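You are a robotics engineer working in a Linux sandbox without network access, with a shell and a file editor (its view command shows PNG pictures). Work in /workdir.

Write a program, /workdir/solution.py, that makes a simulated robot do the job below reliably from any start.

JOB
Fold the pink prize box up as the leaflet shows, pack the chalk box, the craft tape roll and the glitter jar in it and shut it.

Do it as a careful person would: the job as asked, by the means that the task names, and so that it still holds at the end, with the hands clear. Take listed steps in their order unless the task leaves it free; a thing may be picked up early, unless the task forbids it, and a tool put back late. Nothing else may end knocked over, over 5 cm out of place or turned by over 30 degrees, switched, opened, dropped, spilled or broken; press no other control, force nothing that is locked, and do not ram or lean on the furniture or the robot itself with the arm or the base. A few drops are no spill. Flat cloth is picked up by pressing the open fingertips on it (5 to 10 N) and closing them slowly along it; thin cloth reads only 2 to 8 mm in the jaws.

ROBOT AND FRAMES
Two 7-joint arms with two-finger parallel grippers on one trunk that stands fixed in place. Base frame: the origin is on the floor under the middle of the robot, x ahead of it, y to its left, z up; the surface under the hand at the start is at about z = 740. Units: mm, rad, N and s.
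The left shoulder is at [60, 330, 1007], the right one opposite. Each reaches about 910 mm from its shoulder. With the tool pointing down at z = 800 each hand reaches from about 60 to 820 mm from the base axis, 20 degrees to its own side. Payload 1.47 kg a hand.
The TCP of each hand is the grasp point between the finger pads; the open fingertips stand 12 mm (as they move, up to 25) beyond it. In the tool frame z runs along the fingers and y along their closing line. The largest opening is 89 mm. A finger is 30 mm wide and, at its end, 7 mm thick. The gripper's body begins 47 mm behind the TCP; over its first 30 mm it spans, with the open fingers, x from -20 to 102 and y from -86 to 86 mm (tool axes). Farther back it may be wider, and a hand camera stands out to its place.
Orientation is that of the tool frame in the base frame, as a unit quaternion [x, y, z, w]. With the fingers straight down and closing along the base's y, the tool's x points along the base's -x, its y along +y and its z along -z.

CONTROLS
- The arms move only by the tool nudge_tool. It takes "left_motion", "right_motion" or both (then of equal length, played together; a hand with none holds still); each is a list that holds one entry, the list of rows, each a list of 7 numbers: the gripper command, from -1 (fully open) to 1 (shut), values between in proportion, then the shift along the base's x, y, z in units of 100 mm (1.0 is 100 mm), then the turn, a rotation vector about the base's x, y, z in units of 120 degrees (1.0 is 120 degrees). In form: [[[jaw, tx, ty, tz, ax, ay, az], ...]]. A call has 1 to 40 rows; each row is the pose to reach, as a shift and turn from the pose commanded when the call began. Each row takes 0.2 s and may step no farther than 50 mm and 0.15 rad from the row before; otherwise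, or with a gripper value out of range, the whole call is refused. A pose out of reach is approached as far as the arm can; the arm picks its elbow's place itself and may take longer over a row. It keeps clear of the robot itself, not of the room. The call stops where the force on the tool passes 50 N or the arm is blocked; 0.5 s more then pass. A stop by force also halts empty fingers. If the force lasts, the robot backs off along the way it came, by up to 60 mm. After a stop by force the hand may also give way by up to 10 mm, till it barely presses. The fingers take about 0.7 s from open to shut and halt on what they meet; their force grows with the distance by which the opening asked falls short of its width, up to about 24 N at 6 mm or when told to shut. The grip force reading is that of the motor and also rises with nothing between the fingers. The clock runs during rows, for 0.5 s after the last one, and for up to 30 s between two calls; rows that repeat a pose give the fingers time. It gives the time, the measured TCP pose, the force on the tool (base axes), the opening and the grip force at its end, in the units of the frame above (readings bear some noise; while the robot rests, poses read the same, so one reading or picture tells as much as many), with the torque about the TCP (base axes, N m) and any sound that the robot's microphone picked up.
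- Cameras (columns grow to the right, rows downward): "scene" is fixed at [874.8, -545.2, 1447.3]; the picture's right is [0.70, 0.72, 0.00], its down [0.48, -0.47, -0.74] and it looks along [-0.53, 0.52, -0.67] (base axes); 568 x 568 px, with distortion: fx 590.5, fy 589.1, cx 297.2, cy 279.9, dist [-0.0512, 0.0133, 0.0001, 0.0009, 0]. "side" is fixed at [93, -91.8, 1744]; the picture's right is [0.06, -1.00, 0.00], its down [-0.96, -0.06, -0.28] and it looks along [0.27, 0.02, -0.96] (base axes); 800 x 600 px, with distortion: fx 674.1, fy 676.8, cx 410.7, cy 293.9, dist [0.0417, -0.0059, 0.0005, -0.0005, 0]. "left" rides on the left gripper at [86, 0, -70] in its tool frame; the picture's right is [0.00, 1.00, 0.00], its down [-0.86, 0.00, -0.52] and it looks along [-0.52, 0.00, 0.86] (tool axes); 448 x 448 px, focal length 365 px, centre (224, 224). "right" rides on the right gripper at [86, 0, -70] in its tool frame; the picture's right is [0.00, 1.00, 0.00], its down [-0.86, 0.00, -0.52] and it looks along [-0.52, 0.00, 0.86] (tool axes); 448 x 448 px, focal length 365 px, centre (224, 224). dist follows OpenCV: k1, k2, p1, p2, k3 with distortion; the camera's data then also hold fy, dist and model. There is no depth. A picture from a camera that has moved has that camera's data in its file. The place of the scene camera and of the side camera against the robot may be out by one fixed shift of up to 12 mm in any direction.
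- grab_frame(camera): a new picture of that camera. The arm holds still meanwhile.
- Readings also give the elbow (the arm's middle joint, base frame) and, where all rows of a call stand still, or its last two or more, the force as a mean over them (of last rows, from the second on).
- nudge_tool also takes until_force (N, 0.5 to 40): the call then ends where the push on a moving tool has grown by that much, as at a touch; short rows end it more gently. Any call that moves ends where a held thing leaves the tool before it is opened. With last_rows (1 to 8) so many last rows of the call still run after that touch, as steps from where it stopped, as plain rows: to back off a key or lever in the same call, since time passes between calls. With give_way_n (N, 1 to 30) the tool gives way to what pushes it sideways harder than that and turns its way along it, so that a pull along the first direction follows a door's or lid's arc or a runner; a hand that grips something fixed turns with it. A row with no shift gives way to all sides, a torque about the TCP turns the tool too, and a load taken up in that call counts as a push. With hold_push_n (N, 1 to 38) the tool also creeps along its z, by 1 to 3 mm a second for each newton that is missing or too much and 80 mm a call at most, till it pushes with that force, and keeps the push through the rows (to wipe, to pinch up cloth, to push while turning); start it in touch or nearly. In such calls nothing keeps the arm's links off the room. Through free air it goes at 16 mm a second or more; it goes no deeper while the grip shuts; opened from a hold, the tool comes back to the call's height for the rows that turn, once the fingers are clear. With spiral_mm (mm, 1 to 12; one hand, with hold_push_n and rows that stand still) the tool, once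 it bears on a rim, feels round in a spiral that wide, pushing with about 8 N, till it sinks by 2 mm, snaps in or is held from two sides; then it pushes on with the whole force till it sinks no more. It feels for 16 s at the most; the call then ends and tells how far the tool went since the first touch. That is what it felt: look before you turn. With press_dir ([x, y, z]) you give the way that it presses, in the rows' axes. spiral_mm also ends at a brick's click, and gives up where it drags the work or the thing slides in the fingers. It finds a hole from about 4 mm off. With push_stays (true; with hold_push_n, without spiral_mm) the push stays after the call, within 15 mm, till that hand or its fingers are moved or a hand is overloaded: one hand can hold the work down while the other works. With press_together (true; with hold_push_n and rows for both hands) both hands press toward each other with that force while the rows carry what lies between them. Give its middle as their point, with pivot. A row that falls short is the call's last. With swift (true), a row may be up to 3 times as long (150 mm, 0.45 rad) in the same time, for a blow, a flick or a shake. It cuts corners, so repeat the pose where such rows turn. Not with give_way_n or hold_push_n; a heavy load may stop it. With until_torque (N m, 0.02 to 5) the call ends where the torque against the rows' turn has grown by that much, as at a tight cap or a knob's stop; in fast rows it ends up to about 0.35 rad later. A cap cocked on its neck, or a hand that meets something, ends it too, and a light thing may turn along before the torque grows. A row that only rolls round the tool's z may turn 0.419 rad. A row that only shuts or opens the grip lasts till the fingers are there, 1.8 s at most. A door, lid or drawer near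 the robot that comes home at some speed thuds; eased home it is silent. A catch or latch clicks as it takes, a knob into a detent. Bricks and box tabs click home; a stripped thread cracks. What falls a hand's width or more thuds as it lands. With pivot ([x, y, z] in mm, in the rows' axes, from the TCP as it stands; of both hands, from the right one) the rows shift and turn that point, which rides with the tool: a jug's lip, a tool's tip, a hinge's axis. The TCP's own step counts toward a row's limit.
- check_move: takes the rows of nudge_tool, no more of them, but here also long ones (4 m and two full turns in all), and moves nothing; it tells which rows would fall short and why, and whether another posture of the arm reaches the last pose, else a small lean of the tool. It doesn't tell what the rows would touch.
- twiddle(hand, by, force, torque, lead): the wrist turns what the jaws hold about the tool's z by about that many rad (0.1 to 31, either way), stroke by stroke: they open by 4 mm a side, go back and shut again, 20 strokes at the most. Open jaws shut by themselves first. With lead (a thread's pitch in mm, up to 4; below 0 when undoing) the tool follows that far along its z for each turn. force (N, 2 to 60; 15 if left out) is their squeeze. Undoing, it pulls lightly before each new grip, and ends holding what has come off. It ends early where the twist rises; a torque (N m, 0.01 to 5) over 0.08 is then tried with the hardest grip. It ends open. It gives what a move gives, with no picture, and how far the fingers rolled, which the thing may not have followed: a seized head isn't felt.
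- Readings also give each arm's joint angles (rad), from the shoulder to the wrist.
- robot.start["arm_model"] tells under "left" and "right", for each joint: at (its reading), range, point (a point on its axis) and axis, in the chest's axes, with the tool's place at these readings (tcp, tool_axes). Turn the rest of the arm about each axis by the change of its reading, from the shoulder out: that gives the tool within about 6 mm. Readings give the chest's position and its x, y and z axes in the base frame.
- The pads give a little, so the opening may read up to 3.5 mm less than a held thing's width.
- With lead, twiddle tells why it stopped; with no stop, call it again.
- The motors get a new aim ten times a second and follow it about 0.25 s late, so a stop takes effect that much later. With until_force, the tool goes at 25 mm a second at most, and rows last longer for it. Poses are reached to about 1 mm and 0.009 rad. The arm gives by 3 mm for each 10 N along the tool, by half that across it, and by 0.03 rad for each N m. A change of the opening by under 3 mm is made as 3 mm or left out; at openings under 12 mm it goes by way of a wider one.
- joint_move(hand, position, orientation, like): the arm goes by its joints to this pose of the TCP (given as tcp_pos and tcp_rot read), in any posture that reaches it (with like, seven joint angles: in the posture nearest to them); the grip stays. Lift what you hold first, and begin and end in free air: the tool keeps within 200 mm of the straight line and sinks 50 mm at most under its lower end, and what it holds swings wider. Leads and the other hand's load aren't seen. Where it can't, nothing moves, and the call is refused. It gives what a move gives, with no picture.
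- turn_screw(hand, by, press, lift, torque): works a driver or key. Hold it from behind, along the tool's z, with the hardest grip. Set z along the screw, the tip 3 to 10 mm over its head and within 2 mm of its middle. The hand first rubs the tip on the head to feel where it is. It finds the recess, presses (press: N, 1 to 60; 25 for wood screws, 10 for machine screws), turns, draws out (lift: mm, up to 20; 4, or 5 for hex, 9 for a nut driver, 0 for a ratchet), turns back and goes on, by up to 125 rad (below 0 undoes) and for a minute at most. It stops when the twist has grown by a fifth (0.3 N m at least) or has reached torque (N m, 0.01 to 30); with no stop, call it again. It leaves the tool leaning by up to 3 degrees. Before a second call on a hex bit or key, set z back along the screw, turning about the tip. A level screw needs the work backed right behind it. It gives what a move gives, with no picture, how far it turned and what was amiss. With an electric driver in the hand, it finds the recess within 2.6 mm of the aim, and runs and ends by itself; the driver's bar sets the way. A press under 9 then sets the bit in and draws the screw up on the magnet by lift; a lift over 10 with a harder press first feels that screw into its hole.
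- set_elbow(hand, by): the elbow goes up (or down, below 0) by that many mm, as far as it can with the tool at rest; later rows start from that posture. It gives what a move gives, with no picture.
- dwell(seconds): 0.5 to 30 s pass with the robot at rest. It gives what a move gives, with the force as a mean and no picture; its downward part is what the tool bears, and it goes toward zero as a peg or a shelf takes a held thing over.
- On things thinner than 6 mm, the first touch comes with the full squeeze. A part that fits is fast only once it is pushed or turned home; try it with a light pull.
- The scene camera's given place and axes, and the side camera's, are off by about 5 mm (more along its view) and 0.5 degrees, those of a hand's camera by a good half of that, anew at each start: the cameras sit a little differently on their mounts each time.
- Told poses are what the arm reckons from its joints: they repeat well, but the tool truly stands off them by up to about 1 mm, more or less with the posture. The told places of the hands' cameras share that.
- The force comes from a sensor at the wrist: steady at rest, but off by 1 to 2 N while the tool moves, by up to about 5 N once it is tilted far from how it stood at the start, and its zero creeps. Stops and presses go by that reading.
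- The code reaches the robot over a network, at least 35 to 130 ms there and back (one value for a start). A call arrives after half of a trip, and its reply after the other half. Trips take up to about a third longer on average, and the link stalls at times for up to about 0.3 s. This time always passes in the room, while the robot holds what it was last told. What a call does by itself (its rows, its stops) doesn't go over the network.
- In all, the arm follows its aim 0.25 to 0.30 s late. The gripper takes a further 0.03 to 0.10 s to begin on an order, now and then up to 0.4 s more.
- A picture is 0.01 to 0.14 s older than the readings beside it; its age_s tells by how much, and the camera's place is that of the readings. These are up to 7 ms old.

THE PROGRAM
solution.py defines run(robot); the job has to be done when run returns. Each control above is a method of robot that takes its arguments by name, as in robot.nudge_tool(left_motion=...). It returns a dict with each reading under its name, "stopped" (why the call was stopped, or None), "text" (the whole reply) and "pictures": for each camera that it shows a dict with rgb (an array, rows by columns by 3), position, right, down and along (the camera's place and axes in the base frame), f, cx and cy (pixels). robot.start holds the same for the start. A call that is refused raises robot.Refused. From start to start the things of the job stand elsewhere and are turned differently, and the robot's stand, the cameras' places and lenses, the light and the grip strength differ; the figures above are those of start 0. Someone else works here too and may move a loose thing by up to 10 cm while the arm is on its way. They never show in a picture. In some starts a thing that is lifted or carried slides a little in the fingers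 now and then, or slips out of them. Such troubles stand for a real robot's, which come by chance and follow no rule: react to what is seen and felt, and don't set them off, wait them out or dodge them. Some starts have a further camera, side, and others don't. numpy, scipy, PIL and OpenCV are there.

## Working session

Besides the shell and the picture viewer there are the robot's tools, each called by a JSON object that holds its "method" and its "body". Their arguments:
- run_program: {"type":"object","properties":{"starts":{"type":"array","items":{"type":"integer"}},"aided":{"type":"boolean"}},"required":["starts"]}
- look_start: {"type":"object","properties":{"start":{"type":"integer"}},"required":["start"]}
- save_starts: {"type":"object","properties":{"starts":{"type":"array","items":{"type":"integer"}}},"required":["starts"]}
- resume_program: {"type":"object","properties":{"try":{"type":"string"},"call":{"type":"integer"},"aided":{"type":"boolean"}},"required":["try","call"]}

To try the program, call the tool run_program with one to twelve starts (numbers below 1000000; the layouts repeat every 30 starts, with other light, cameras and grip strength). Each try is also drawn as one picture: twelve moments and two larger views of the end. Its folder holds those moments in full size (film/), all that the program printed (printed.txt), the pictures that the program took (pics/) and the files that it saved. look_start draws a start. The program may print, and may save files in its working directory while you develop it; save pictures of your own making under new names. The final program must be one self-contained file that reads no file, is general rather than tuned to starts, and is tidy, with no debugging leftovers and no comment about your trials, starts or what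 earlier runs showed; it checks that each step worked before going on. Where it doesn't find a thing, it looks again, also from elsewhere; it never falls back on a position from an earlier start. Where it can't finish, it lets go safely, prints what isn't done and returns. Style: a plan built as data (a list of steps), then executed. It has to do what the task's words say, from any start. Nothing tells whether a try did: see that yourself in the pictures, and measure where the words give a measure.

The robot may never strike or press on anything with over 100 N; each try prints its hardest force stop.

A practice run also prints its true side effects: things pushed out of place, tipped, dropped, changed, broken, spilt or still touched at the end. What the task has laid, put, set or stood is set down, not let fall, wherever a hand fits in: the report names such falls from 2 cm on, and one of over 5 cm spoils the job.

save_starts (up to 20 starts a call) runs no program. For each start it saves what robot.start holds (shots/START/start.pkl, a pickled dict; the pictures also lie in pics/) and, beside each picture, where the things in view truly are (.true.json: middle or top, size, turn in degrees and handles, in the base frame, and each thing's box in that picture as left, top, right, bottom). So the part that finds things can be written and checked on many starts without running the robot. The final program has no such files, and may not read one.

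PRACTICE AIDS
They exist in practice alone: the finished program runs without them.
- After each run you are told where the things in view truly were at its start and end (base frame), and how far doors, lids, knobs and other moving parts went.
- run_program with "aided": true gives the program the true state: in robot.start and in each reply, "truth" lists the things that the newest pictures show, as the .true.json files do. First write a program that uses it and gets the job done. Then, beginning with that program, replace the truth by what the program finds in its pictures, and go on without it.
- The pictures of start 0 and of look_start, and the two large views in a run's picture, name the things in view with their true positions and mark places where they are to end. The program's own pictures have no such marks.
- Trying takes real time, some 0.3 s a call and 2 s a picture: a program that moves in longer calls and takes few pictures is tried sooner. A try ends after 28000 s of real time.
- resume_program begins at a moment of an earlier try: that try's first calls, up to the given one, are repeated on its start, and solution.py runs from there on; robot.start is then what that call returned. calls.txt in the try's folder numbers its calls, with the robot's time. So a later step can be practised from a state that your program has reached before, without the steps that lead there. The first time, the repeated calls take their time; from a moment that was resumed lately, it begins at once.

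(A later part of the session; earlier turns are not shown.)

```bash
cd /workdir && cat dev/src/spy.py dev/src/truth.py dev/build.py dev/tk.py; ls runs; cat runs/031_start1/log.txt | head -120
```

```text
# ======================= dev spy =======================
import pickle, inspect, time as _time, traceback
_log = open('log.txt', 'w')
_real_print = print
def log(*a):
    _log.write(' '.join(str(x) for x in a) + '\n'); _log.flush()
def print(*a):
    log('!!', *a); _real_print(*a)
_STD = ('stops so far', 't:', 'left_', 'right_', 'chest', 'left joints', 'right joints')
S = {'true': None, 'calls': 0, 'job': None, 'shown': {}, 'items': {}, 'pics': 0}
def _f(v, k=0): return '(' + ','.join(f'{x:.{k}f}' for x in v) + ')'
def _take(res):
    tr = res.get('truth')
    if tr:
        S['true'] = true_state(tr, S['true'])
        for t in tr:
            if t['name'] in [i.name for i in ITEMS]: S['items'][t['name']] = t
def _changes():
    T = S['true']
    if not T or 'x' not in T: return ''
    o = {SHORT[n]: f'{T[n] + 0.01:.0f}'.replace('-0', '0') for n in SHORT}
    o['~'] = '%.0f,%.0f,%.1f' % (T['x'], T['y'], round(T['yaw'] * 2) / 2)
    for n, t in S['items'].items(): o[n[:2]] = '%d,%d,%d,t%d' % (*t['centre'], t['tilt'])
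    out = ' '.join(f'{k}={v}' for k, v in o.items() if v != S['shown'].get(k, '0'))
    S['shown'].update(o)
    return out
class Spy:
    def __init__(s, robot):
        s.r = robot; s.start = robot.start; s.Refused = robot.Refused; _take(robot.start)
    def __getattr__(s, name):
        def call(**kw):
            res = getattr(s.r, name)(**kw)
            S['calls'] += 1; _take(res); job = S['job']
            if name == 'grab_frame':
                S['pic'] = res['pictures'][kw['camera']]
                return res
            fr = [f for f in inspect.stack()[1:9] if f.function not in ('play', 'move', 'travel', 'reach', 'call', '<dictcomp>', '<listcomp>')]
            where = ' '.join(f'{f.function[:9]}:{f.lineno}' for f in fr[:2][::-1] if f.function not in ('carry_out', 'run', 'act'))
            extra = [l[:(50 if 'held thing' in l else 260)] for l in res['text'].split('\n') if not l.startswith(_STD) and 'as much as was asked' not in l]
            hs = [h for h in HANDS if h + '_motion' in kw or kw.get('hand') == h]
            parts = []
            for h in hs:
                R = Rotation.from_quat(res[h + '_tcp_rot']); w = res[h + '_gripper_width']
                tip = job.to_box(np.array(res[h + '_tcp_pos']) + R.apply([0, 0, tip_reach(w)]))
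                g = res[h + '_grip_force']
                parts.append(f"{h[0]}{_f(tip, 1)} F{_f(res[h + '_contact_force'])} w{w:.0f}" + (f' g{g:.0f}' if g > 3 else '') + (f" el{res[h + '_elbow'][2]:.0f}" if res[h + '_elbow'][2] < 1180 else ''))
            log(f"#{S['calls']} {where}", *parts, '|', _changes(), *extra)
            return res
        return call
_view, _look = Job.view, Job.look
def _spy_view(job, camera):
    v = _view(job, camera)
    S['pics'] += 1
    n = f"v_{S['calls']:03d}_{camera}"
    pickle.dump({'pic': S['pic'], 'res': {k: x for k, x in job.arms.reading.items() if k not in ('pictures', 'arm_model')}, 'true': S['true'], 'items': dict(S['items']), 'state': dict(job.state), 'play': dict(job.play), 'gains': job.gains[camera], 'mount': job.mounts[camera], 'ranges': S.get('ranges')}, open(n + '.pkl', 'wb'))
    S['view'] = v
    return v
def _report(job, ranges):
    T, st = S['true'], job.state
    if T and 'x' in T:
        log(f"   look#{S['calls']} err{_f([st[k] - T[k] for k in ('x', 'y', 'yaw')], 1)} a{agreement([S['view']], st):.2f}", *[f'{SHORT[n]}={st[n]:.0f}/{T[n]:.0f}' for n in SHORT if n in (ranges or {}) or abs(st[n] - T[n]) > 2.5])
    else:
        log(f"   look#{S['calls']} at{_f([st[k] for k in ('x', 'y', 'yaw')], 1)} a{agreement([S['view']], st):.2f}", *[f'{SHORT[n]}={st[n]:.0f}' for n in SHORT if n in (ranges or {})])
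def _spy_look(job, hand, u, v, camera, ranges=None, height=160):
    S['ranges'] = ranges
    try:
        _look(job, hand, u, v, camera, ranges, height)
    except Trouble:
        log('   look failed')
        if not (USE_TRUTH and S['true']): raise
    finally:
        S['ranges'] = None
    _report(job, ranges)
    if USE_TRUTH and S['true']:
        job.state.update({k: x for k, x in S['true'].items() if k != 'z'})
Job.view, Job.look = _spy_view, _spy_look
_init = Job.__init__
def _spy_init(job, robot):
    _init(job, robot); S['job'] = job
    if RESUME:
        for k, x in RESUME['job'].items(): setattr(job, k, x)
        job.sightings = {i: Sighting(*RESUME['seen'][i.name]) for i in ITEMS if i.name in RESUME['seen']}
        job.arms.told = RESUME['told']; S['calls'] = RESUME['calls']; S['true'] = RESUME['true']
        del PLAN[:RESUME['step']]
Job.__init__ = _spy_init
_ALL = list(PLAN)
def _wrap(step):
    def act(job, *a):
        if job.attempt == 0:
            d = {'job': {k: getattr(job, k) for k in ('gains', 'mounts', 'state', 'play', 'posts', 'overfold')}, 'seen': {i.name: tuple(s) for i, s in job.sightings.items()}, 'told': job.arms.told, 'calls': S['calls'], 'true': S['true'], 'step': _ALL.index(step)}
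            pickle.dump(d, open(f'at_{_ALL.index(step):02d}.pkl', 'wb'))
            if _ALL.index(step) >= STOP_AT: raise SystemExit
        log(f"== {_ALL.index(step)} {step.words} try {job.attempt} call {S['calls']} t={job.arms.reading['t']:.0f}")
        m = step.action(job, *a)
        if _ALL.index(step) == 0:
            _report(job, None); log('   z', round(job.state['z'], 1), *[_f(job.mounts[h], 2) for h in HANDS])
        log(f'   -> miss {m:.1f}')
        return m
    return step._replace(action=act)
PLAN[:] = [_wrap(s) for s in PLAN]
find_blank = PLAN[0].action
_run = run
def run(robot):
    try: _run(Spy(robot))
    except SystemExit: pass
    except Exception:
        log(traceback.format_exc()); raise
    log('END', _changes(), S['calls'], 'calls', S['pics'], 'pics')
TRUE_NAMES = {'back wall': 'back', 'left back ear': 'far back ear', 'right back ear': 'near back ear', 'left side': 'far side', 'right side': 'near side', 'lid': 'lid', 'left lid wing': 'far wing', 'right lid wing': 'near wing', 'front wall': 'front', 'lid flap': 'flap', 'wall top': 'rim', 'inner wall': 'inner', 'left front ear': 'far front ear', 'right front ear': 'near front ear'}
SHORT = {'back': 'B', 'far back ear': 'bF', 'near back ear': 'bN', 'far side': 'SF', 'near side': 'SN', 'lid': 'lid', 'far wing': 'wF', 'near wing': 'wN', 'front': 'F', 'flap': 'flap', 'rim': 'T', 'inner': 'I', 'far front ear': 'fF', 'near front ear': 'fN', 'floor': 'rock'}


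def true_state(truth, old=None):
    """Dev only: the state from the practice aid."""
    state = dict(old or {n: 0.0 for n in PANELS})
    by = {t['name'].replace('pink prize box ', ''): t for t in truth}
    box = by.get('pink prize box')
    if box: state['floor'] = float(box['tilt'])
    for k, n in TRUE_NAMES.items():
        if k in by: state[n] = by[k]['now'] - (state['floor'] if n == 'back' else 0)
    if not box: return state
    state['z'] = 748.0
    rock = state['floor']
    if rock > 25 or 'yaw' not in state or True:
        state['yaw'] = wrap(box['yaw'] - 180)
    mids = {'left side': (86.5, 0), 'right side': (-86.5, 0), 'front wall': (0, 72), 'back wall': (0, -72), 'lid': (0, -120), 'lid flap': (0, -252.5), 'wall top': (0, 120), 'inner wall': (0, 126), 'left lid wing': (81.5, -186.3), 'right lid wing': (-81.5, -186.3)}
    frames = panel_frames({**state, 'x': 0, 'y': 0, 'yaw': 0})
    A, Bm = [frames['floor'][0] @ (0, 0, 1.5) + frames['floor'][1]], [box['centre']]
    for k, p in mids.items():
        if k in by and 'wing' not in k:
            t, s = frames[TRUE_NAMES[k]]; A.append(t @ (*p, 1.5) + s); Bm.append(by[k]['pivot'])
    A, Bm = np.array(A)[:, :2], np.array(Bm)[:, :2]
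    a, b = A - A.mean(0), Bm - Bm.mean(0)
    w = 100.0 ** 2
    state['yaw'] = np.degrees(np.arctan2((a[:, 0] * b[:, 1] - a[:, 1] * b[:, 0]).sum() + w * sind(state['yaw']), (a * b).sum() + w * cosd(state['yaw'])))
    state['x'], state['y'] = Bm.mean(0) - turn_matrix((0, 0, 1), state['yaw'])[:2, :2] @ A.mean(0)
    return state


"""build.py [spy] [truth] [stop=N] [from=RUN:STEP] [attempts=N]"""
import sys,glob,pickle,base64
a=sys.argv[1:]; opt=dict(x.split('=') for x in a if '=' in x)
s=''.join(open(f).read() for f in sorted(glob.glob('/workdir/dev/src/[0-9]*.py')))
if 'spy' in a:
    res='None'
    if 'from' in opt:
        r,k=opt['from'].split(':'); f=glob.glob(f'/workdir/runs/{int(r):03d}_*/at_{int(k):02d}.pkl')[0]
        raw=open(f,'rb').read(); print('resume',f.split('/')[-2],'call',pickle.loads(raw)['calls'])
        res='__import__("pickle").loads(__import__("base64").b64decode(%r))'%base64.b64encode(raw)
    s+='\n\n'+open('/workdir/dev/src/truth.py').read()+f"USE_TRUTH={'truth' in a}\nSTOP_AT={opt.get('stop',99)}\nRESUME={res}\nATTEMPTS={opt.get('attempts','ATTEMPTS')}\n"+open('/workdir/dev/src/spy.py').read()
open('/workdir/solution.py','w').write(s); compile(s,'solution.py','exec'); print(len(s.split('\n')),'lines')
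import sys,pickle,glob,time,numpy as np,cv2
sys.path.insert(0,'/workdir/dev')
exec(open('/workdir/dev/src/1_model.py').read()+open('/workdir/dev/src/2_vision.py').read())
exec(open('/workdir/dev/src/truth.py').read())
def mkview(cam,pic,res,gains=None,mount=np.zeros(6)):
    hands=[s for h in ('left','right') for s in hand_solids(np.array(res[h+'_tcp_pos']),Rotation.from_quat(res[h+'_tcp_rot']).as_matrix(),res[h+'_gripper_width'])]
    v=View(cam,pic,white_gains(pic['rgb']) if gains is None else gains,mount,hands); v.rgb=pic['rgb']; return v
def draw(view,state,k=1.5):
    im=cv2.resize(np.ascontiguousarray(view.rgb[:,:,::-1]),None,fx=k,fy=k,interpolation=cv2.INTER_CUBIC)
    e=expected_edges(view,state); p=view.project(placed(e,panel_frames(state))); m=match_edges(view,p,e.normals,3)
    for q,n,d in zip(p,e.normals,m):
        cv2.circle(im,tuple(((q*k-0.5)*16).astype(int)),24,(0,255,0) if abs(d)<2 else (0,0,255),-1,cv2.LINE_AA,4)
    return im
def tile(ims,cols,out='/workdir/dev/m1.png'):
    ims=list(ims)
    while len(ims)%cols: ims.append(ims[0]*0)
    cv2.imwrite(out,np.vstack([np.hstack(ims[i:i+cols]) for i in range(0,len(ims),cols)]))
def load(run,n):
    f=glob.glob(f'/workdir/runs/{run:03d}_*/v_{n:03d}_*.pkl')[0]; d=pickle.load(open(f,'rb'))
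    d['view']=mkview(f.split('_')[-1][:-4],d['pic'],d['res'],d['gains'],d['mount']); return d
003_start0
004_start0
005_start0
006_start0
007_start0
008_start0
009_start0
010_start0
011_start0
012_start0
013_start0
014_start0
015_start0
016_start0
017_start0
018_start0
019_start0
020_start0
021_start0
022_start0
023_start0
024_start0
025_start0
026_start0
027_start0
028_start0
029_start0
030_start0
031_start1
== 0 find the blank try 0 call 0 t=0
#5 find_blan:711 l(-0.3,110.1,189.5) F(-0,-0,0) w89 r(-0.6,-189.8,189.8) F(0,-0,0) w89 | ~=523,-214,-4.0 ch=562,198,758,t0 cr=613,76,758,t0 gl=350,37,760,t0
#8 find_blan:711 l(0.1,110.1,189.8) F(0,0,0) w89 r(0.1,-190.6,190.2) F(0,0,0) w89 | 
#11 find_blan:711 l(0.0,109.8,100.4) F(0,-0,0) w89 r(-0.0,-190.1,99.8) F(0,0,0) w89 | 
#14 find_blan:711 l(-0.3,110.3,149.2) F(0,0,-0) w89 r(0.5,-190.0,150.0) F(-0,0,-0) w89 | 
#17 find_blan:715 l(0.3,29.3,21.8) F(-0,0,0) w0 g22 el1114 | 
#18 find_blan:716 touch:560 l(-0.0,29.7,2.4) F(0,0,1) w0 g22 el1106 | 
#19 find_blan:719 l(-0.0,30.6,160.2) F(0,0,0) w89 el1140 | 
   look#20 err(-0.4,0.2,0.0) a0.88
   z 747.8 (0.00,0.00,0.00,0.00,0.00,0.00) (0.00,0.00,0.00,0.00,0.00,0.00)
   -> miss 0.0
== 0 find the blank try 1 call 20 t=22
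#21 find_blan:702 l(-103.2,448.3,258.9) F(-0,0,-0) w89 r(-70.1,-31.1,259.4) F(-0,-0,0) w89 | 
#26 find_blan:711 l(1.1,110.7,189.7) F(0,1,0) w89 r(0.7,-190.2,189.9) F(0,0,0) w89 | 
#29 find_blan:711 l(0.5,109.9,189.1) F(0,0,0) w89 r(0.3,-190.5,189.5) F(-0,-0,0) w89 | 
#32 find_blan:711 l(0.1,110.0,100.2) F(0,0,1) w89 r(1.1,-189.2,99.5) F(0,0,0) w89 | 
#35 find_blan:711 l(-0.2,110.4,149.3) F(-0,0,0) w89 r(0.5,-189.9,150.1) F(0,0,0) w89 | 
#38 find_blan:715 l(-0.1,29.8,21.7) F(-1,0,1) w0 g19 el1095 | 
#39 find_blan:716 touch:560 l(-0.1,29.4,2.5) F(-0,0,1) w0 g22 el1085 | 
#40 find_blan:719 l(0.3,31.2,159.5) F(-0,-0,-0) w89 el1124 | 
   look#41 err(-0.4,0.3,0.0) a0.89
   z 747.7 (-2.28,0.62,4.46,0.17,-0.23,0.03) (2.49,-1.81,1.84,0.23,0.07,-0.10)
   -> miss -0.0
== 1 fold the near side up try 0 call 41 t=49
#42 fold_side:790 hold:655 l(-0.6,45.8,59.9) F(-0,0,0) w30 | 
#43 bear_on:641 touch:560 l(0.3,44.7,9.1) F(-0,0,0) w30 el1163 | 
#44 bear_on:645 push:564 l(1.6,44.1,8.6) F(-7,7,26) w32 g5 el1163 | 
#45 _spy_look:1416 look:631 r(-69.2,-15.4,160.8) F(0,0,0) w89 | ~=523,-214,-3.5
   look#46 err(-0.9,0.5,-0.0) a0.86
#47 fold_side:793 fold_flat:762 r(-108.2,8.6,82.2) F(0,0,0) w70 | 
#48 fold_side:793 fold_flat:764 r(-106.6,10.4,9.6) F(0,0,0) w70 | 
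#49 fold_flat:765 touch:560 r(-107.3,10.1,2.6) F(-0,0,1) w70 | ~=524,-214,-4.0
#50 fold_side:793 fold_flat:767 r(-100.3,10.0,2.4) F(0,-1,2) w70 | 
#51 prise:754 push:564 r(-97.8,10.3,1.7) F(-13,0,5) w73 g8 | 
#52 prise:757 push:564 r(-18.4,10.8,31.6) F(-7,1,-1) w70 | ~=527,-215,-3.5
#53 fold_side:793 fold_flat:769 r(-110.0,9.4,38.4) F(-0,-0,1) w70 | 
#54 fold_side:793 fold_flat:773 r(-100.1,10.4,7.5) F(-0,0,0) w70 | 
#55 prise:754 push:564 r(-87.4,10.2,8.1) F(-0,0,0) w70 | 
#56 prise:757 push:564 r(-42.8,11.0,27.5) F(-0,0,0) w70 | ~=527,-215,-3.0
#57 fold_side:793 fold_flat:776 r(-24.8,10.4,38.0) F(-0,0,0) w70 | ~=527,-215,-3.5
#58 fold_side:793 fold_flat:780 r(-36.7,-12.1,24.4) F(-0,-0,0) w36 | 
#59 fold_flat:782 dwell:575 | ~=527,-216,-3.5 cr=614,76,758,t0 gl=351,37,760,t0
#60 fold_side:793 fold_flat:784 r(-83.8,-12.5,37.5) F(-0,0,0) w36 | ch=563,198,758,t0
#61 fold_side:793 fold_flat:785 r(-88.3,-12.6,81.4) F(-0,-0,0) w36 | 
#62 _spy_look:1416 look:631 r(-70.2,-15.9,160.1) F(-0,0,0) w89 | 
   look#63 err(-0.2,-1.2,0.3) a0.83 bN=-38/0 SN=16/0 fN=-6/0
   -> miss 86.0
== 1 fold the near side up try 1 call 63 t=103
#64 _spy_look:1416 look:631 r(-69.8,-14.7,160.3) F(-0,0,0) w89 | 
   look#65 err(-0.8,0.2,0.1) a0.86 SN=1/0
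#66 fold_side:793 fold_flat:762 r(-108.7,9.8,82.2) F(-0,0,0) w70 | ~=528,-216,-3.5
#67 fold_side:793 fold_flat:764 r(-108.3,10.4,9.3) F(-0,0,-0) w70 | 
#68 fold_flat:765 touch:560 r(-107.8,10.9,2.4) F(-0,0,0) w70 | 
#69 fold_side:793 fold_flat:767 r(-100.3,8.9,2.2) F(-0,-1,2) w70 | 
#70 prise:754 push:564 r(-97.8,8.8,1.7) F(-13,1,5) w73 g8 | 
#71 prise:757 push:564 r(-85.4,8.7,33.0) F(-10,0,4) w72 g6 | SN=41
#72 fold_side:793 fold_flat:769 r(-107.0,10.0,38.3) F(-0,0,0) w70 | SN=15
#73 fold_side:793 fold_flat:773 r(-99.6,10.3,7.4) F(-0,0,0) w70 | 
#74 prise:754 push:564 r(-95.2,10.3,6.3) F(-8,0,2) w72 g5 | 
#75 prise:757 push:564 r(-85.5,10.3,26.1) F(-7,0,1) w71 g4 | SN=41 ~=529,-216,-3.5
#76 fold_side:793 fold_flat:776 r(-66.7,10.5,37.7) F(-4,1,2) w71 | SN=69
#77 fold_side:793 fold_flat:780 r(-36.4,-11.6,27.7) F(-6,0,8) w38 g4 | bN=-10 SN=140 fN=-10 ~=529,-216,-3.0
#78 fold_flat:781 insist:572 r(-35.3,-11.7,25.9) F(-5,-0,11) w37 | bN=-18 SN=143 fN=-18
#79 fold_flat:781 insist:572 r(-35.4,-11.8,25.7) F(-3,-0,10) w37 | bN=-21 SN=144 fN=-21
#80 fold_flat:781 insist:572 r(-37.7,-11.7,24.0) F(-4,0,10) w37 g3 | bN=-23 SN=145 fN=-23
#81 fold_flat:782 dwell:575 | bN=-27 SN=146 fN=-27 gl=351,36,760,t0
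#82 fold_side:793 fold_flat:784 r(-80.6,-11.6,39.3) F(-0,-0,0) w36 | bN=-12 SN=87 fN=-12 ~=529,-216,-3.5
#83 fold_side:793 fold_flat:785 r(-84.7,-11.6,82.7) F(-0,-0,0) w36 | 
#84 _spy_look:1416 look:631 r(-70.9,-15.5,159.4) F(-0,-0,0) w88 | 
#86 _spy_look:1416 look:631 r(-70.1,-14.8,209.8) F(0,0,0) w88 | 
   look#87 err(-0.9,-0.7,0.1) a0.93 bN=-13/-12 SN=88/87 fN=9/-12
   -> miss -0.7
== 2 fold the far side up try 0 call 87 t=149
#88 _spy_look:1416 look:631 r(70.1,-14.8,160.5) F(-0,0,0) w88 | 
   look#89 err(0.3,1.2,-0.2) a0.90
#90 fold_side:793 fold_flat:762 r(109.0,9.7,82.0) F(0,-0,0) w70 | 
#91 fold_side:793 fold_flat:764 r(107.2,9.9,9.5) F(-0,0,1) w70 el1164 | 
#92 fold_flat:765 touch:560 r(107.6,9.9,2.8) F(-0,-0,1) w70 el1161 | 
#93 fold_side:793 fold_flat:767 r(101.3,9.9,2.8) F(1,-0,2) w70 el1164 | 
#94 prise:754 push:564 r(97.4,9.6,5.3) F(12,1,-0) w72 g6 el1169 | SF=4
#95 prise:757 push:564 r(80.9,9.4,38.2) F(8,0,4) w71 g5 | SF=49
#96 fold_side:793 fold_flat:769 r(107.3,10.8,31.7) F(0,0,0) w70 el1156 | SF=20
#97 fold_side:793 fold_flat:773 r(99.8,9.8,8.1) F(-0,0,0) w70 el1154 | 
#98 prise:754 push:564 r(92.7,10.0,11.6) F(6,2,2) w71 g3 el1161 | SF=24
#99 prise:757 push:564 r(79.5,10.1,29.8) F(5,2,0) w70 el1177 | SF=52
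#100 fold_side:793 fold_flat:776 r(59.7,10.0,39.9) F(3,1,-0) w70 | SF=79
#101 fold_side:793 fold_flat:780 r(39.0,-12.9,28.6) F(4,-0,7) w37 | bF=-5 SF=137 fF=-5
#102 fold_flat:781 insist:572 r(37.7,-12.8,25.8) F(3,-2,11) w37 | bF=-13 SF=141 fF=-13
#103 fold_flat:781 insist:572 r(38.3,-12.8,24.6) F(4,-3,11) w38 | bF=-18 SF=143 fF=-18
#104 fold_flat:782 dwell:575 | bF=-28 SF=146 fF=-28 ~=528,-216,-3.5 gl=351,37,760,t0
#105 fold_side:793 fold_flat:784 r(80.4,-12.4,36.0) F(0,0,0) w36 | bF=-13 SF=87 fF=-13
#106 fold_side:793 fold_flat:785 r(85.6,-12.7,80.5) F(0,0,0) w36 | 
#107 _spy_look:1416 look:631 r(69.3,-14.8,159.3) F(0,0,0) w89 | gl=351,36,760,t0
   look#108 err(6.4,-2.8,2.0) a0.66 bF=-7/-13 SF=96/87 fF=5/-13
   -> miss -0.9
== 3 fold the far back ear in try 0 call 108 t=194
#109 let_go:666 rise:553 l(-7.6,48.5,63.0) F(-0,0,0) w29 |  stopped in row 3 (left hand): the held thing left 
#110 let_go:666 rise:553 l(-4.3,45.9,94.0) F(-0,0,0) w29 | 
#111 fold_ear:819 hold:655 l(-0.6,84.6,59.3) F(-1,-0,0) w60 | 
#112 bear_on:641 touch:560 l(0.3,84.6,9.4) F(-1,0,1) w60 el1176 | 
#113 bear_on:645 push:564 l(1.6,84.4,8.5) F(-9,5,29) w62 g11 el1174 | ~=529,-216,-3.5
#114 _spy_look:1416 look:631 r(54.2,-59.6,159.2) F(-0,0,0) w89 el1168 | 
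   look#115 err(0.4,1.3,-0.0) a0.95 bF=-12/-13
#116 fold_ear:824 r(98.7,-105.7,21.6) F(0,0,0) w64 el1112 | ch=563,197,758,t0
#117 fold_ear:825 r(87.6,-106.5,22.1) F(0,0,0) w5 el1118 | bF=0 SF=88
#118 fold_ear:826 r(49.0,-68.8,21.9) F(-0,-0,0) w5 el1166 | bF=87 cr=614,75,758,t0
#119 fold_ear:828 r(49.8,-18.5,16.3) F(-1,-0,0) w30 el1136 | bF=147 SF=81 ~=529,-217,-3.5
#120 fold_ear:830 dwell:575 | ~=530,-217,-3.5
#121 fold_ear:831 r(31.2,-64.3,16.1) F(0,0,0) w30 el1143 | bF=87
#122 fold_ear:832 r(31.3,-64.6,93.2) F(0,0,0) w30 el1168 | 
#123 _spy_look:1416 look:631 r(44.9,-50.9,159.3) F(0,0,0) w89 | 
   look#124 err(-0.5,2.4,0.1) a0.90 bF=87/87
   -> miss -1.2
== 4 fold the near back ear in try 0 call 124 t=234
#125 _spy_look:1416 look:631 r(-55.2,-59.5,160.0) F(0,0,0) w89 | ch=564,197,758,t0 cr=615,75,758,t0 gl=352,36,760,t0
   look#126 err(-0.7,1.8,0.2) a0.90 bN=-12/-12
#127 fold_ear:824 r(-98.4,-105.8,22.0) F(0,0,0) w64 | 
#128 fold_ear:825 r(-87.7,-106.2,22.0) F(-0,0,0) w6 | bN=-1
#129 fold_ear:826 r(-48.9,-67.3,22.5) F(0,-0,1) w6 | bN=88 SN=88
#130 fold_ear:828 r(-49.5,-17.8,16.8) F(0,-0,1) w30 | bN=147 SN=82 ~=531,-217,-3.5
```

```bash
cd /workdir && python3 dev/build.py spy truth from=31:7 attempts=2 && tail -45 runs/031_start1/log.txt | cut -c1-200
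```

```text
resume 031_start1 call 167
1458 lines
#129 fold_ear:826 r(-48.9,-67.3,22.5) F(0,-0,1) w6 | bN=88 SN=88
#130 fold_ear:828 r(-49.5,-17.8,16.8) F(0,-0,1) w30 | bN=147 SN=82 ~=531,-217,-3.5
#131 fold_ear:830 dwell:575 | bN=148
#132 fold_ear:831 r(-30.8,-63.9,16.2) F(-0,0,0) w30 el1171 | bN=88 ~=531,-217,-4.0
#133 fold_ear:832 r(-30.8,-64.1,93.6) F(0,-0,0) w30 | 
#134 _spy_look:1416 look:631 r(-45.2,-49.5,159.5) F(-0,0,0) w89 | 
   look#135 err(-1.5,1.5,-0.0) a0.88 bN=88/88 SF=77/81
   -> miss -1.8
== 5 fold the far front ear in try 0 call 135 t=263
#136 let_go:666 rise:553 l(-3.4,87.0,66.7) F(-0,-0,0) w60 |  stopped in row 3 (left hand): the held thing left 
#137 let_go:666 rise:553 l(-1.4,85.1,91.6) F(-0,0,-0) w60 | 
#138 fold_ear:819 hold:655 l(-30.0,146.0,60.9) F(-0,-0,0) w50 | 
#139 bear_on:641 touch:560 l(-29.3,145.8,8.2) F(-1,0,1) w50 | 
#140 bear_on:645 push:564 l(-28.4,145.6,7.2) F(-7,5,29) w52 g9 | 
#141 _spy_look:1416 look:631 r(55.0,60.7,160.0) F(0,0,0) w89 | ~=531,-218,-3.5
   look#142 err(-0.2,1.9,-0.3) a0.88 fF=-12/-13
#143 fold_ear:824 r(97.9,106.6,21.6) F(0,0,1) w64 el1159 | 
#144 fold_ear:825 r(87.8,106.7,22.6) F(0,-0,0) w7 el1166 | SF=86 fF=-2
#145 fold_ear:826 r(49.8,68.3,22.3) F(0,1,1) w7 el1163 | SF=88 fF=88 ~=532,-218,-3.5
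#146 fold_ear:828 r(50.3,18.2,16.1) F(-0,1,1) w30 el1175 | SF=83 fF=149
#147 fold_ear:830 dwell:575 | fF=148 ~=533,-218,-3.5
#148 fold_ear:831 r(31.1,64.0,16.2) F(0,0,0) w30 el1172 | fF=88
#149 fold_ear:832 r(31.8,63.9,93.4) F(0,0,1) w30 | 
#150 _spy_look:1416 look:631 r(45.7,49.4,159.9) F(0,0,0) w89 | 
   look#151 err(-1.3,2.0,-0.1) a0.89 fF=89/88
   -> miss -2.0
== 6 fold the near front ear in try 0 call 151 t=301
#152 fold_ear:817 hold:655 r(-0.8,-109.2,59.4) F(-0,0,0) w60 | 
#153 bear_on:641 touch:560 r(0.3,-110.0,9.2) F(1,-0,2) w57 | 
#154 bear_on:645 push:564 r(0.7,-109.8,8.1) F(-5,-1,26) w62 g10 | 
#155 let_go:666 rise:553 l(-32.3,148.4,60.9) F(-0,0,1) w48 |  stopped in row 3 (left hand): the held thing left 
#156 let_go:666 rise:553 l(-28.3,147.0,91.2) F(0,0,0) w48 | 
#157 _spy_look:1416 look:631 l(-55.1,59.5,159.3) F(0,-0,-0) w89 | 
   look#158 err(-1.3,-0.2,-0.1) a0.93 fN=-12/-12
#159 fold_ear:824 l(-97.7,106.4,22.5) F(0,0,0) w64 | ~=534,-218,-3.5
#160 fold_ear:825 l(-87.8,106.1,21.4) F(0,-0,-0) w6 | SN=85 fN=-1
#161 fold_ear:826 l(-49.7,68.7,21.7) F(0,1,0) w6 el1174 | SN=88 fN=88
#162 fold_ear:828 l(-50.3,18.6,15.9) F(1,0,0) w30 el1170 | SN=83 fN=151
#163 fold_ear:830 dwell:575 | fN=150 ~=535,-218,-3.5 cr=616,75,758,t0 gl=353,36,760,t0
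#164 fold_ear:831 l(-31.5,64.1,15.8) F(0,-0,0) w30 | fN=89 ~=534,-218,-3.5
#165 fold_ear:832 l(-31.9,64.5,92.3) F(-0,-0,-0) w30 | ~=535,-218,-3.5 ch=565,197,758,t0
#166 _spy_look:1416 look:631 l(-45.1,50.1,160.3) F(0,0,0) w89 | 
   look#167 err(-2.7,-1.4,-0.3) a0.86 bN=91/88 SN=86/83 fN=89/89
   -> miss -3.2
END  167 calls 41 pics
```

{"method": "resume_program", "body": {"try": "031_start1", "call": 167, "aided": true}}

```text
start 1: the program ran to its end; ended at 452 s after 62 calls; force stops 0; side effects: none; picture: runs/032_start1/film.png
truly, at the start (base frame, mm): pink prize box middle [523.0, -214.0, 749.0], turned 176.0 degrees; chalk box middle [562.0, 198.0, 758.0], turned 138.0 degrees; pink prize box inside top [523.0, -216.0, 751.0], turned 176.0 degrees; craft tape roll middle [613.0, 76.0, 758.0], turned 156.0 degrees; glitter jar middle [350.0, 37.0, 760.0], turned -173.0 degrees; pink prize box right side middle [413.0, -207.0, 749.0], turned to 0.0 degrees (shut 90.0, open 0.0); pink prize box right back ear middle [407.0, -302.0, 749.0], turned to 0.0 degrees (shut 90.0, open 0.0); pink prize box inner wall middle [533.0, -64.0, 749.0], turned to 0.0 degrees (shut 90.0, open 0.0); pink prize box right front ear middle [419.0, -110.0, 749.0], turned to -0.0 degrees (shut 90.0, open 0.0); pink prize box wall top middle [531.0, -91.0, 749.0], turned to -0.0 degrees (shut 90.0, open 0.0); pink prize box back wall middle [517.0, -310.0, 749.0], turned to -0.0 degrees (shut 90.0, open 0.0); project board middle [510.0, -155.0, 744.0], turned -90.0 degrees; pink prize box front wall middle [530.0, -119.0, 749.0], turned to -0.0 degrees (shut 90.0, open 0.0); pink prize box right lid wing middle [411.0, -396.0, 749.0], turned to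 0.0 degrees (shut 90.0, open 0.0); pink prize box lid middle [511.0, -400.0, 749.0], turned to 0.0 degrees (shut 90.0, open 0.0); pink prize box left side middle [634.0, -221.0, 749.0], turned to 0.0 degrees (shut 90.0, open 0.0)
truly, at the end (base frame, mm): pink prize box middle [536.0, -219.0, 749.0], turned 176.0 degrees; chalk box middle [565.0, 197.0, 758.0], turned 138.0 degrees; pink prize box inside top [536.0, -221.0, 751.0], turned 176.0 degrees; craft tape roll middle [616.0, 75.0, 758.0], turned 156.0 degrees; glitter jar middle [353.0, 36.0, 760.0], turned -173.0 degrees; pink prize box lid flap middle [517.0, -490.0, 749.0], turned to 0.0 degrees (shut 90.0, open 0.0); pink prize box inner wall middle [543.0, -107.0, 791.0], turned to 40.9 degrees (shut 90.0, open 0.0); pink prize box wall top middle [544.0, -100.0, 766.0], turned to 53.5 degrees (shut 90.0, open 0.0); pink prize box front wall middle [542.0, -124.0, 756.0], turned to 15.4 degrees (shut 90.0, open 0.0); pink prize box lid middle [523.0, -405.0, 749.0], turned to 0.0 degrees (shut 90.0, open 0.0); pink prize box left front ear middle [599.0, -154.0, 775.0], turned to 88.0 degrees (shut 90.0, open 0.0); pink prize box right front ear middle [482.0, -146.0, 775.0], turned to 89.2 degrees (shut 90.0, open 0.0); pink prize box left lid wing middle [623.0, -414.0, 750.0], turned to 0.1 degrees (shut 90.0, open 0.0); pink prize box right lid wing middle [423.0, -401.0, 750.0], turned to 0.4 degrees (shut 90.0, open 0.0); project board middle [513.0, -156.0, 744.0], turned -90.0 degrees; prize box leaflet middle [806.0, -87.0, 873.0], turned -92.0 degrees
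truly, parts that move: pink prize box right side turns from 90 (shut) to 0 (open) degrees: 0 at the start, 0 to 145.7 on the way, 87.4 at the end; pink prize box right back ear turns from 90 (shut) to 0 (open) degrees: 0 at the start, -26.8 to 147.6 on the way, 87.6 at the end; pink prize box inner wall turns from 90 (shut) to 0 (open) degrees: 0 at the start, 0 to 76.7 on the way, 40.9 at the end; pink prize box right front ear turns from 90 (shut) to 0 (open) degrees: -0 at the start, -26.8 to 150.7 on the way, 89.2 at the end; pink prize box wall top turns from 90 (shut) to 0 (open) degrees: -0 at the start, -0 to 96.7 on the way, 53.5 at the end; pink prize box back wall turns from 90 (shut) to 0 (open) degrees: -0 at the start, -0.3 to 13.3 on the way, -0 at the end; pink prize box front wall turns from 90 (shut) to 0 (open) degrees: -0 at the start, -0.1 to 90.6 on the way, 15.4 at the end; pink prize box right lid wing turns from 90 (shut) to 0 (open) degrees: 0 at the start, 0 to 0.4 on the way, 0.4 at the end
Not done: roll the inner wall over and lock it; bring the tray within reach of both hands; fold the back wall up; fold the near wing in; fold the far wing in; fold the flap in; set the box on its floor; pack the chalk box; pack the craft tape roll; pack the glitter jar; shut the lid
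```

```bash
cd /workdir && cat runs/032_start1/log.txt | cut -c1-220
```

```text
== 7 fold the front wall up try 0 call 167 t=340
#168 let_go:666 rise:553 r(-3.2,-110.3,66.6) F(-0,-0,0) w59 | bF=87 bN=88 SF=83 SN=83 fF=88 fN=89 ~=535,-218,-3.5 ch=565,197,758,t0 cr=616,75,758,t0 gl=353,36,760,t0 stopped in row 3 (right hand): the held thing left
#169 let_go:666 rise:553 r(-1.0,-109.4,93.0) F(0,0,0) w59 | 
#170 _spy_look:1416 look:631 l(0.5,75.5,160.3) F(0,0,0) w89 el1170 | 
   look#171 err(-0.1,-1.4,0.2) a0.78
#172 raise_fro:873 l(-0.1,199.0,150.1) F(0,0,0) w50 | 
#173 raise_fro:875 pinch_sid:846 r(86.7,-27.4,23.8) F(0,0,1) w35 el1171 | 
#174 raise_fro:875 pinch_sid:847 r(86.0,-28.6,24.0) F(0,1,1) w3 g25 el1172 | SF=90 ~=535,-219,-3.5
#175 let_go:664 set_width:556 r(86.0,-28.7,24.0) F(0,-0,1) w32 el1172 | SF=88
#176 let_go:666 rise:553 r(86.4,-27.9,109.2) F(0,0,0) w32 | ~=534,-219,-3.5
#177 raise_fro:877 pinch_sid:846 r(-86.9,-28.4,23.6) F(0,0,1) w35 | ~=535,-219,-3.5
#178 raise_fro:877 pinch_sid:847 r(-86.0,-28.6,24.2) F(0,-0,0) w3 g25 | SF=87 SN=90 ~=536,-219,-4.0
#179 raise_fro:878 r(-86.1,-35.2,34.5) F(-0,2,3) w3 g25 | B=-1 lid=1 rock=14
#180 raise_fro:879 l(-0.6,186.6,103.7) F(0,-0,0) w50 | 
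#181 raise_fro:880 l(0.1,138.1,52.7) F(-0,0,-0) w50 | 
#182 raise_fro:882 l(-0.6,123.9,51.9) F(-0,2,-1) w8 r(-85.6,-28.9,24.5) F(0,-2,2) w3 g25 | SN=91 F=36 T=8 I=6 rock=2 ~=536,-220,-4.0
#183 raise_fro:884 l(0.0,67.2,73.0) F(0,2,1) w8 el1131 | B=0 SN=90 F=88 T=5 I=4 fF=89 fN=90 rock=0
#184 raise_fro:885 dwell:575 | 
#185 raise_fro:886 l(-0.2,114.0,59.9) F(-0,-0,0) w30 | F=50 T=1 I=1 fF=88 fN=89 ~=535,-219,-3.5
#186 raise_fro:887 l(-0.4,147.3,107.9) F(0,0,0) w30 | 
#187 _spy_look:1416 look:631 l(0.5,75.2,159.5) F(-0,0,0) w89 el1169 | 
   look#188 err(-0.0,-0.4,-0.0) a0.69 SF=90/87 F=54/50 fN=93/89
   -> miss -14.5
== 8 roll the inner wall over and lock it try 0 call 188 t=382
#189 roll_inne:918 l(0.4,149.6,49.6) F(0,-0,0) w0 g23 | ~=536,-219,-4.0
#190 roll_inne:923 l(0.9,40.1,57.2) F(1,3,4) w0 g23 el1152 | SF=88 F=91 T=67 I=12 fF=92 fN=92 ~=536,-222,-5.0
#191 roll_inne:925 l(0.2,56.4,53.2) F(1,0,2) w43 el1163 | F=86 T=78 I=10 fF=89 fN=89 ~=536,-219,-4.0
#192 roll_inne:928 l(0.0,57.3,42.9) F(0,0,3) w36 el1160 | SF=89 F=87 T=93 I=9 fF=91
#193 roll_inne:928 l(-0.2,57.8,39.2) F(0,0,6) w32 el1155 | SF=90 F=88 T=97 I=13 fN=90
#194 roll_inne:929 l(-0.5,63.9,13.9) F(1,-5,5) w20 g24 el1132 | F=89 T=88 I=74 fF=90 ~=535,-219,-3.5
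#195 roll_inne:931 l(-0.6,64.3,13.9) F(-2,-2,8) w20 g24 el1132 | T=87 I=77 ~=535,-218,-4.0
#196 roll_inne:932 l(-1.1,67.7,11.5) F(-1,-3,-0) w30 el1130 | T=89 I=73 ~=536,-218,-3.5
#197 roll_inne:933 l(0.1,69.7,79.8) F(0,0,-0) w30 el1153 | SF=88 F=52 T=52 I=40 fF=88 fN=89 ~=536,-219,-4.0
#198 roll_inne:934 l(-0.1,67.8,62.1) F(-0,-0,1) w0 g23 el1147 | T=60 I=44
#199 roll_inne:935 touch:560 l(-0.4,67.3,51.2) F(-1,-0,2) w0 g23 el1144 | SF=90 F=50 T=69 I=51 fF=90
#200 roll_inne:936 push:564 l(0.0,66.2,50.3) F(-5,2,13) w0 g22 el1144 | F=51 fF=92 fN=91
#201 roll_inne:937 push:564 l(0.0,65.6,50.1) F(-8,4,20) w0 g22 el1144 | F=52 fF=97 fN=96
#202 roll_inne:938 rise:553 l(-0.2,68.2,75.4) F(0,0,1) w0 g23 el1152 | SF=88 F=50 T=53 I=40 fF=88 fN=89 ~=535,-219,-3.5
#203 _spy_look:1416 look:631 l(-0.6,49.4,159.1) F(0,-0,0) w89 el1138 | T=52 ~=536,-219,-4.0
   look#204 err(-0.0,0.0,0.0) a0.64 F=54/50 T=93/52 I=87/40 fN=92/89
#205 _spy_look:1416 look:631 l(-0.3,75.1,160.4) F(0,0,0) w89 el1167 | 
   look#206 err(-0.7,-2.2,0.1) a0.91 F=50/50 T=76/52 I=11/40
   -> miss 1.0
== 8 roll the inner wall over and lock it try 1 call 206 t=412
#207 roll_inne:918 l(0.5,103.9,63.4) F(-0,0,0) w0 g23 | ~=535,-219,-4.0
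#208 roll_inne:923 l(-0.0,40.6,53.6) F(-0,0,1) w0 g23 el1149 | F=66 T=65 I=46 ~=536,-219,-4.0
#209 roll_inne:925 l(-0.4,56.5,52.1) F(1,-0,2) w42 el1160 | F=17 T=67 I=51
#210 roll_inne:928 l(-0.3,57.1,41.9) F(0,-0,2) w36 el1157 | F=10 T=74 I=57
#211 roll_inne:928 l(-0.3,58.8,35.6) F(-1,-0,2) w32 el1150 | F=5 T=78 I=60
#212 roll_inne:929 l(-0.4,66.6,10.0) F(-0,-2,3) w14 el1127 | F=0 T=94 I=74 fF=89
#213 roll_inne:931 l(-0.1,67.2,10.4) F(-0,-2,3) w0 g23 el1128 | F=2 T=95 fF=90
#214 roll_inne:932 l(-1.5,67.0,12.7) F(-2,-2,3) w31 el1129 | F=0 T=87 fF=88 ~=535,-216,-3.0
#215 roll_inne:933 l(-0.0,69.2,79.6) F(0,0,-0) w30 el1150 | SF=87 F=15 T=54 I=41 ~=536,-219,-4.0
#216 roll_inne:934 l(-0.2,67.9,62.2) F(0,0,0) w0 g23 el1145 | 
#217 roll_inne:935 touch:560 l(0.0,68.0,41.5) F(0,0,0) w0 g22 el1138 | 
#218 roll_inne:938 rise:553 l(-0.4,68.1,80.0) F(0,0,0) w0 g22 el1149 | 
#219 _spy_look:1416 look:631 l(0.3,49.9,161.7) F(0,0,-0) w89 el1135 | 
   look#220 err(-0.1,-1.0,0.1) a0.82 bN=91/88 F=38/15 T=93/54 I=87/41
#221 _spy_look:1416 look:631 l(-0.4,74.4,158.9) F(0,-0,0) w89 el1166 | 
   look#222 err(-0.5,-1.1,0.0) a0.86 F=19/15 T=54/54 I=37/41
   -> miss 1.0
#223 stand_cle:678 rise:553 l(-0.1,75.1,159.7) F(0,-0,0) w89 el1167 | 
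#224 let_go:664 set_width:556 r(-87.4,-28.5,23.9) F(0,-0,0) w32 | SN=87
#225 let_go:666 rise:553 r(-87.9,-28.5,109.0) F(0,-0,1) w32 | 
#226 stand_cle:678 rise:553 r(-87.0,-28.5,126.9) F(-0,-0,0) w32 | 
#227 stand_cle:680 park:671 l(-0.3,264.3,190.1) F(-0,-0,0) w50 | 
#228 stand_cle:680 park:671 r(0.5,-355.0,190.1) F(0,-0,0) w51 | lid=0
#229 park:672 raise_elb:579 r(0.5,-354.7,190.6) F(0,0,1) w51 |  right hand out of reach, approached as far as the arm can: row 1
!! Not done: roll the inner wall over and lock it; bring the tray within reach of both hands; fold the back wall up; fold the near wing in; fold the far wing in; fold the flap in; set the box on its floor; pack the chalk
END  229 calls 6 pics
```

```bash
cd /workdir && cat dev/e11.py | tail -60; cat runs/021_start0/log.txt | cut -c1-230 | tail -50; tail -25 runs/022_start0/log.txt | cut -c1-230
```

```text
def main(b):
    b.snap('scene'); b.frame()
    def Q(vi, z, vo=75): return b.at((0, (vi + vo) / 2, z), ori(0), vo - vi)
    b.one('left', [Q(43, 32)], step=5, tag='ease', sync=True)
    b.one('left', [Q(44, 13)], step=4, tag='down')
    b.one('left', [Q(50, 11)], step=4, tag='in')
    b.one('left', [Q(56, 9)], step=4, tag='in')
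    b.one('left', [Q(62, 9)] * 2, step=4, tag='in')
    b.one('left', [b.at((0, 68.5, 9), ori(0), 0)] * 4, tag='pinch')
    print(b.last['left_grip_force'])
    b.one('left', [b.at((0, 68.5, 15), ori(0), 0)] * 3, tag='pull')
    wait(b, 2)
    b.snap('scene')
    b.one('left', [b.at((0, 68, 15), ori(0), 30)] * 3, tag='open')
    b.one('left', [b.at((0, 69, 100), ori(0), 30)], tag='up')
    b.snap('left')
    b.snap('scene')
#1 snap 01 scene F=90 I=11 SL=90 SR=90 T=97 bL=78 bR=77 fL=91 fR=90 ~box=413,-155,749,y179,t0
#2 ease l (0.4,57.9,33.4) e1.8 F(-0.3,-0.3,7.4) w32 | I=24 T=98 fL=90
#3 down l (-0.7,59.3,10.8) e2.3 F(0.1,-2.1,3.1) w32 | I=51 ~box=413,-154,749,y179,t0
#4 in l (-1.2,62.3,8.4) e2.8 F(-0.0,-3.3,3.1) w26 | I=59 ~box=413,-153,749,y179,t0
#5 in l (-1.1,64.4,8.5) e1.4 F(-1.4,-2.8,5.8) w23 | F=89 I=70 T=91
#6 in l (-1.2,66.4,8.6) e2.1 F(-1.2,-3.3,6.4) w20 | I=84 T=82
#7 pinch l (-0.7,70.1,8.8) e1.7 F(-1.8,1.6,8.2) w9 | F=90 I=109 T=71 ~box=413,-153,750,y179,t0
19.5
#8 pull l (-1.0,70.8,9.6) e5.8 F(-0.0,-3.0,-0.7) w9 | 
#10 snap 02 scene F=90 I=109 SL=90 SR=90 T=71 bL=78 bR=77 fL=90 fR=90 ~box=413,-153,750,y179,t0
#11 open l (-0.6,70.4,10.0) e5.5 F(0.2,-0.5,0.1) w30 | I=103 T=76 ~box=413,-154,750,y179,t0
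#12 up l (-0.1,69.9,99.9) e0.8 F(0.4,-0.4,-0.3) w30 | I=102 T=77
#13 snap 03 left F=90 I=102 SL=90 SR=90 T=77 bL=78 bR=77 fL=90 fR=90 ~box=413,-154,750,y179,t0
#14 snap 04 scene F=90 I=102 SL=90 SR=90 T=77 bL=78 bR=77 fL=90 fR=90 ~box=413,-154,750,y179,t0
left_contact_force: [-8.8, 9.4, 31.8]
left_mean force: [-7.92, 8.24, 29.22]
left_moment: [0.34, 0.33, 0.0]
left_gripper_width: 0.0
left_grip_force: 18.0
left_joint angles: [0.738, 0.443, 0.14, 1.897, -0.08, 0.803, 0.902]
left_elbow: [182.9, 208.1, 1248.9]
right_tcp_pos: [325.6, -190.8, 794.6]
right_tcp_rot: [-0.685, 0.696, 0.152, 0.153]
right_contact_force: [0.1, -1.6, -2.1]
right_mean force: [-0.16, -1.09, -1.97]
right_moment: [0.07, -0.1, -0.05]
right_gripper_width: 2.8
right_grip_force: 21.0
right_joint angles: [-0.138, -0.241, 0.487, 2.876, 1.073, 0.599, 0.986]
right_elbow: [38.9, -302.1, 1303.0]
left joints allow a turn about the tool's z of: [4.538, -2.793]
chest position: [-0.7, 0.2, 1007.0]
chest axes: [[1.0, 0.0, 0.0006], [0.0, 1.0, -0.0003], [-0.0006, 0.0003, 1.0]]
['stopped', 'text', 't', 'left_tcp_pos', 'left_tcp_rot', 'left_contact_force', 'left_mean force', 'left_moment', 'left_gripper_width', 'left_grip_force', 'left_joint angles', 'left_elbow', 'right_tcp_pos', 'right_tcp_rot', 'right_
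#11 open r (-86.5,-27.7,24.0) e0.2 F(-0.5,0.2,-0.5) w36 | F=89 ~box=413,-154,750,y179,t0
#13 away r (-0.2,-200.2,160.8) e0.9 F(-0.5,0.8,0.4) w50 | 
#14 look l (0.1,-10.2,109.7) e0.4 F(0.5,-0.3,-0.2) w89 | 
#15 snap 02 left F=89 I=85 SL=90 SR=90 T=94 bL=78 bR=77 fL=90 fR=90 ~box=413,-154,750,y179,t0
#16 snap 03 scene F=89 I=85 SL=90 SR=90 T=94 bL=78 bR=77 fL=90 fR=90 ~box=413,-154,750,y179,t0
```

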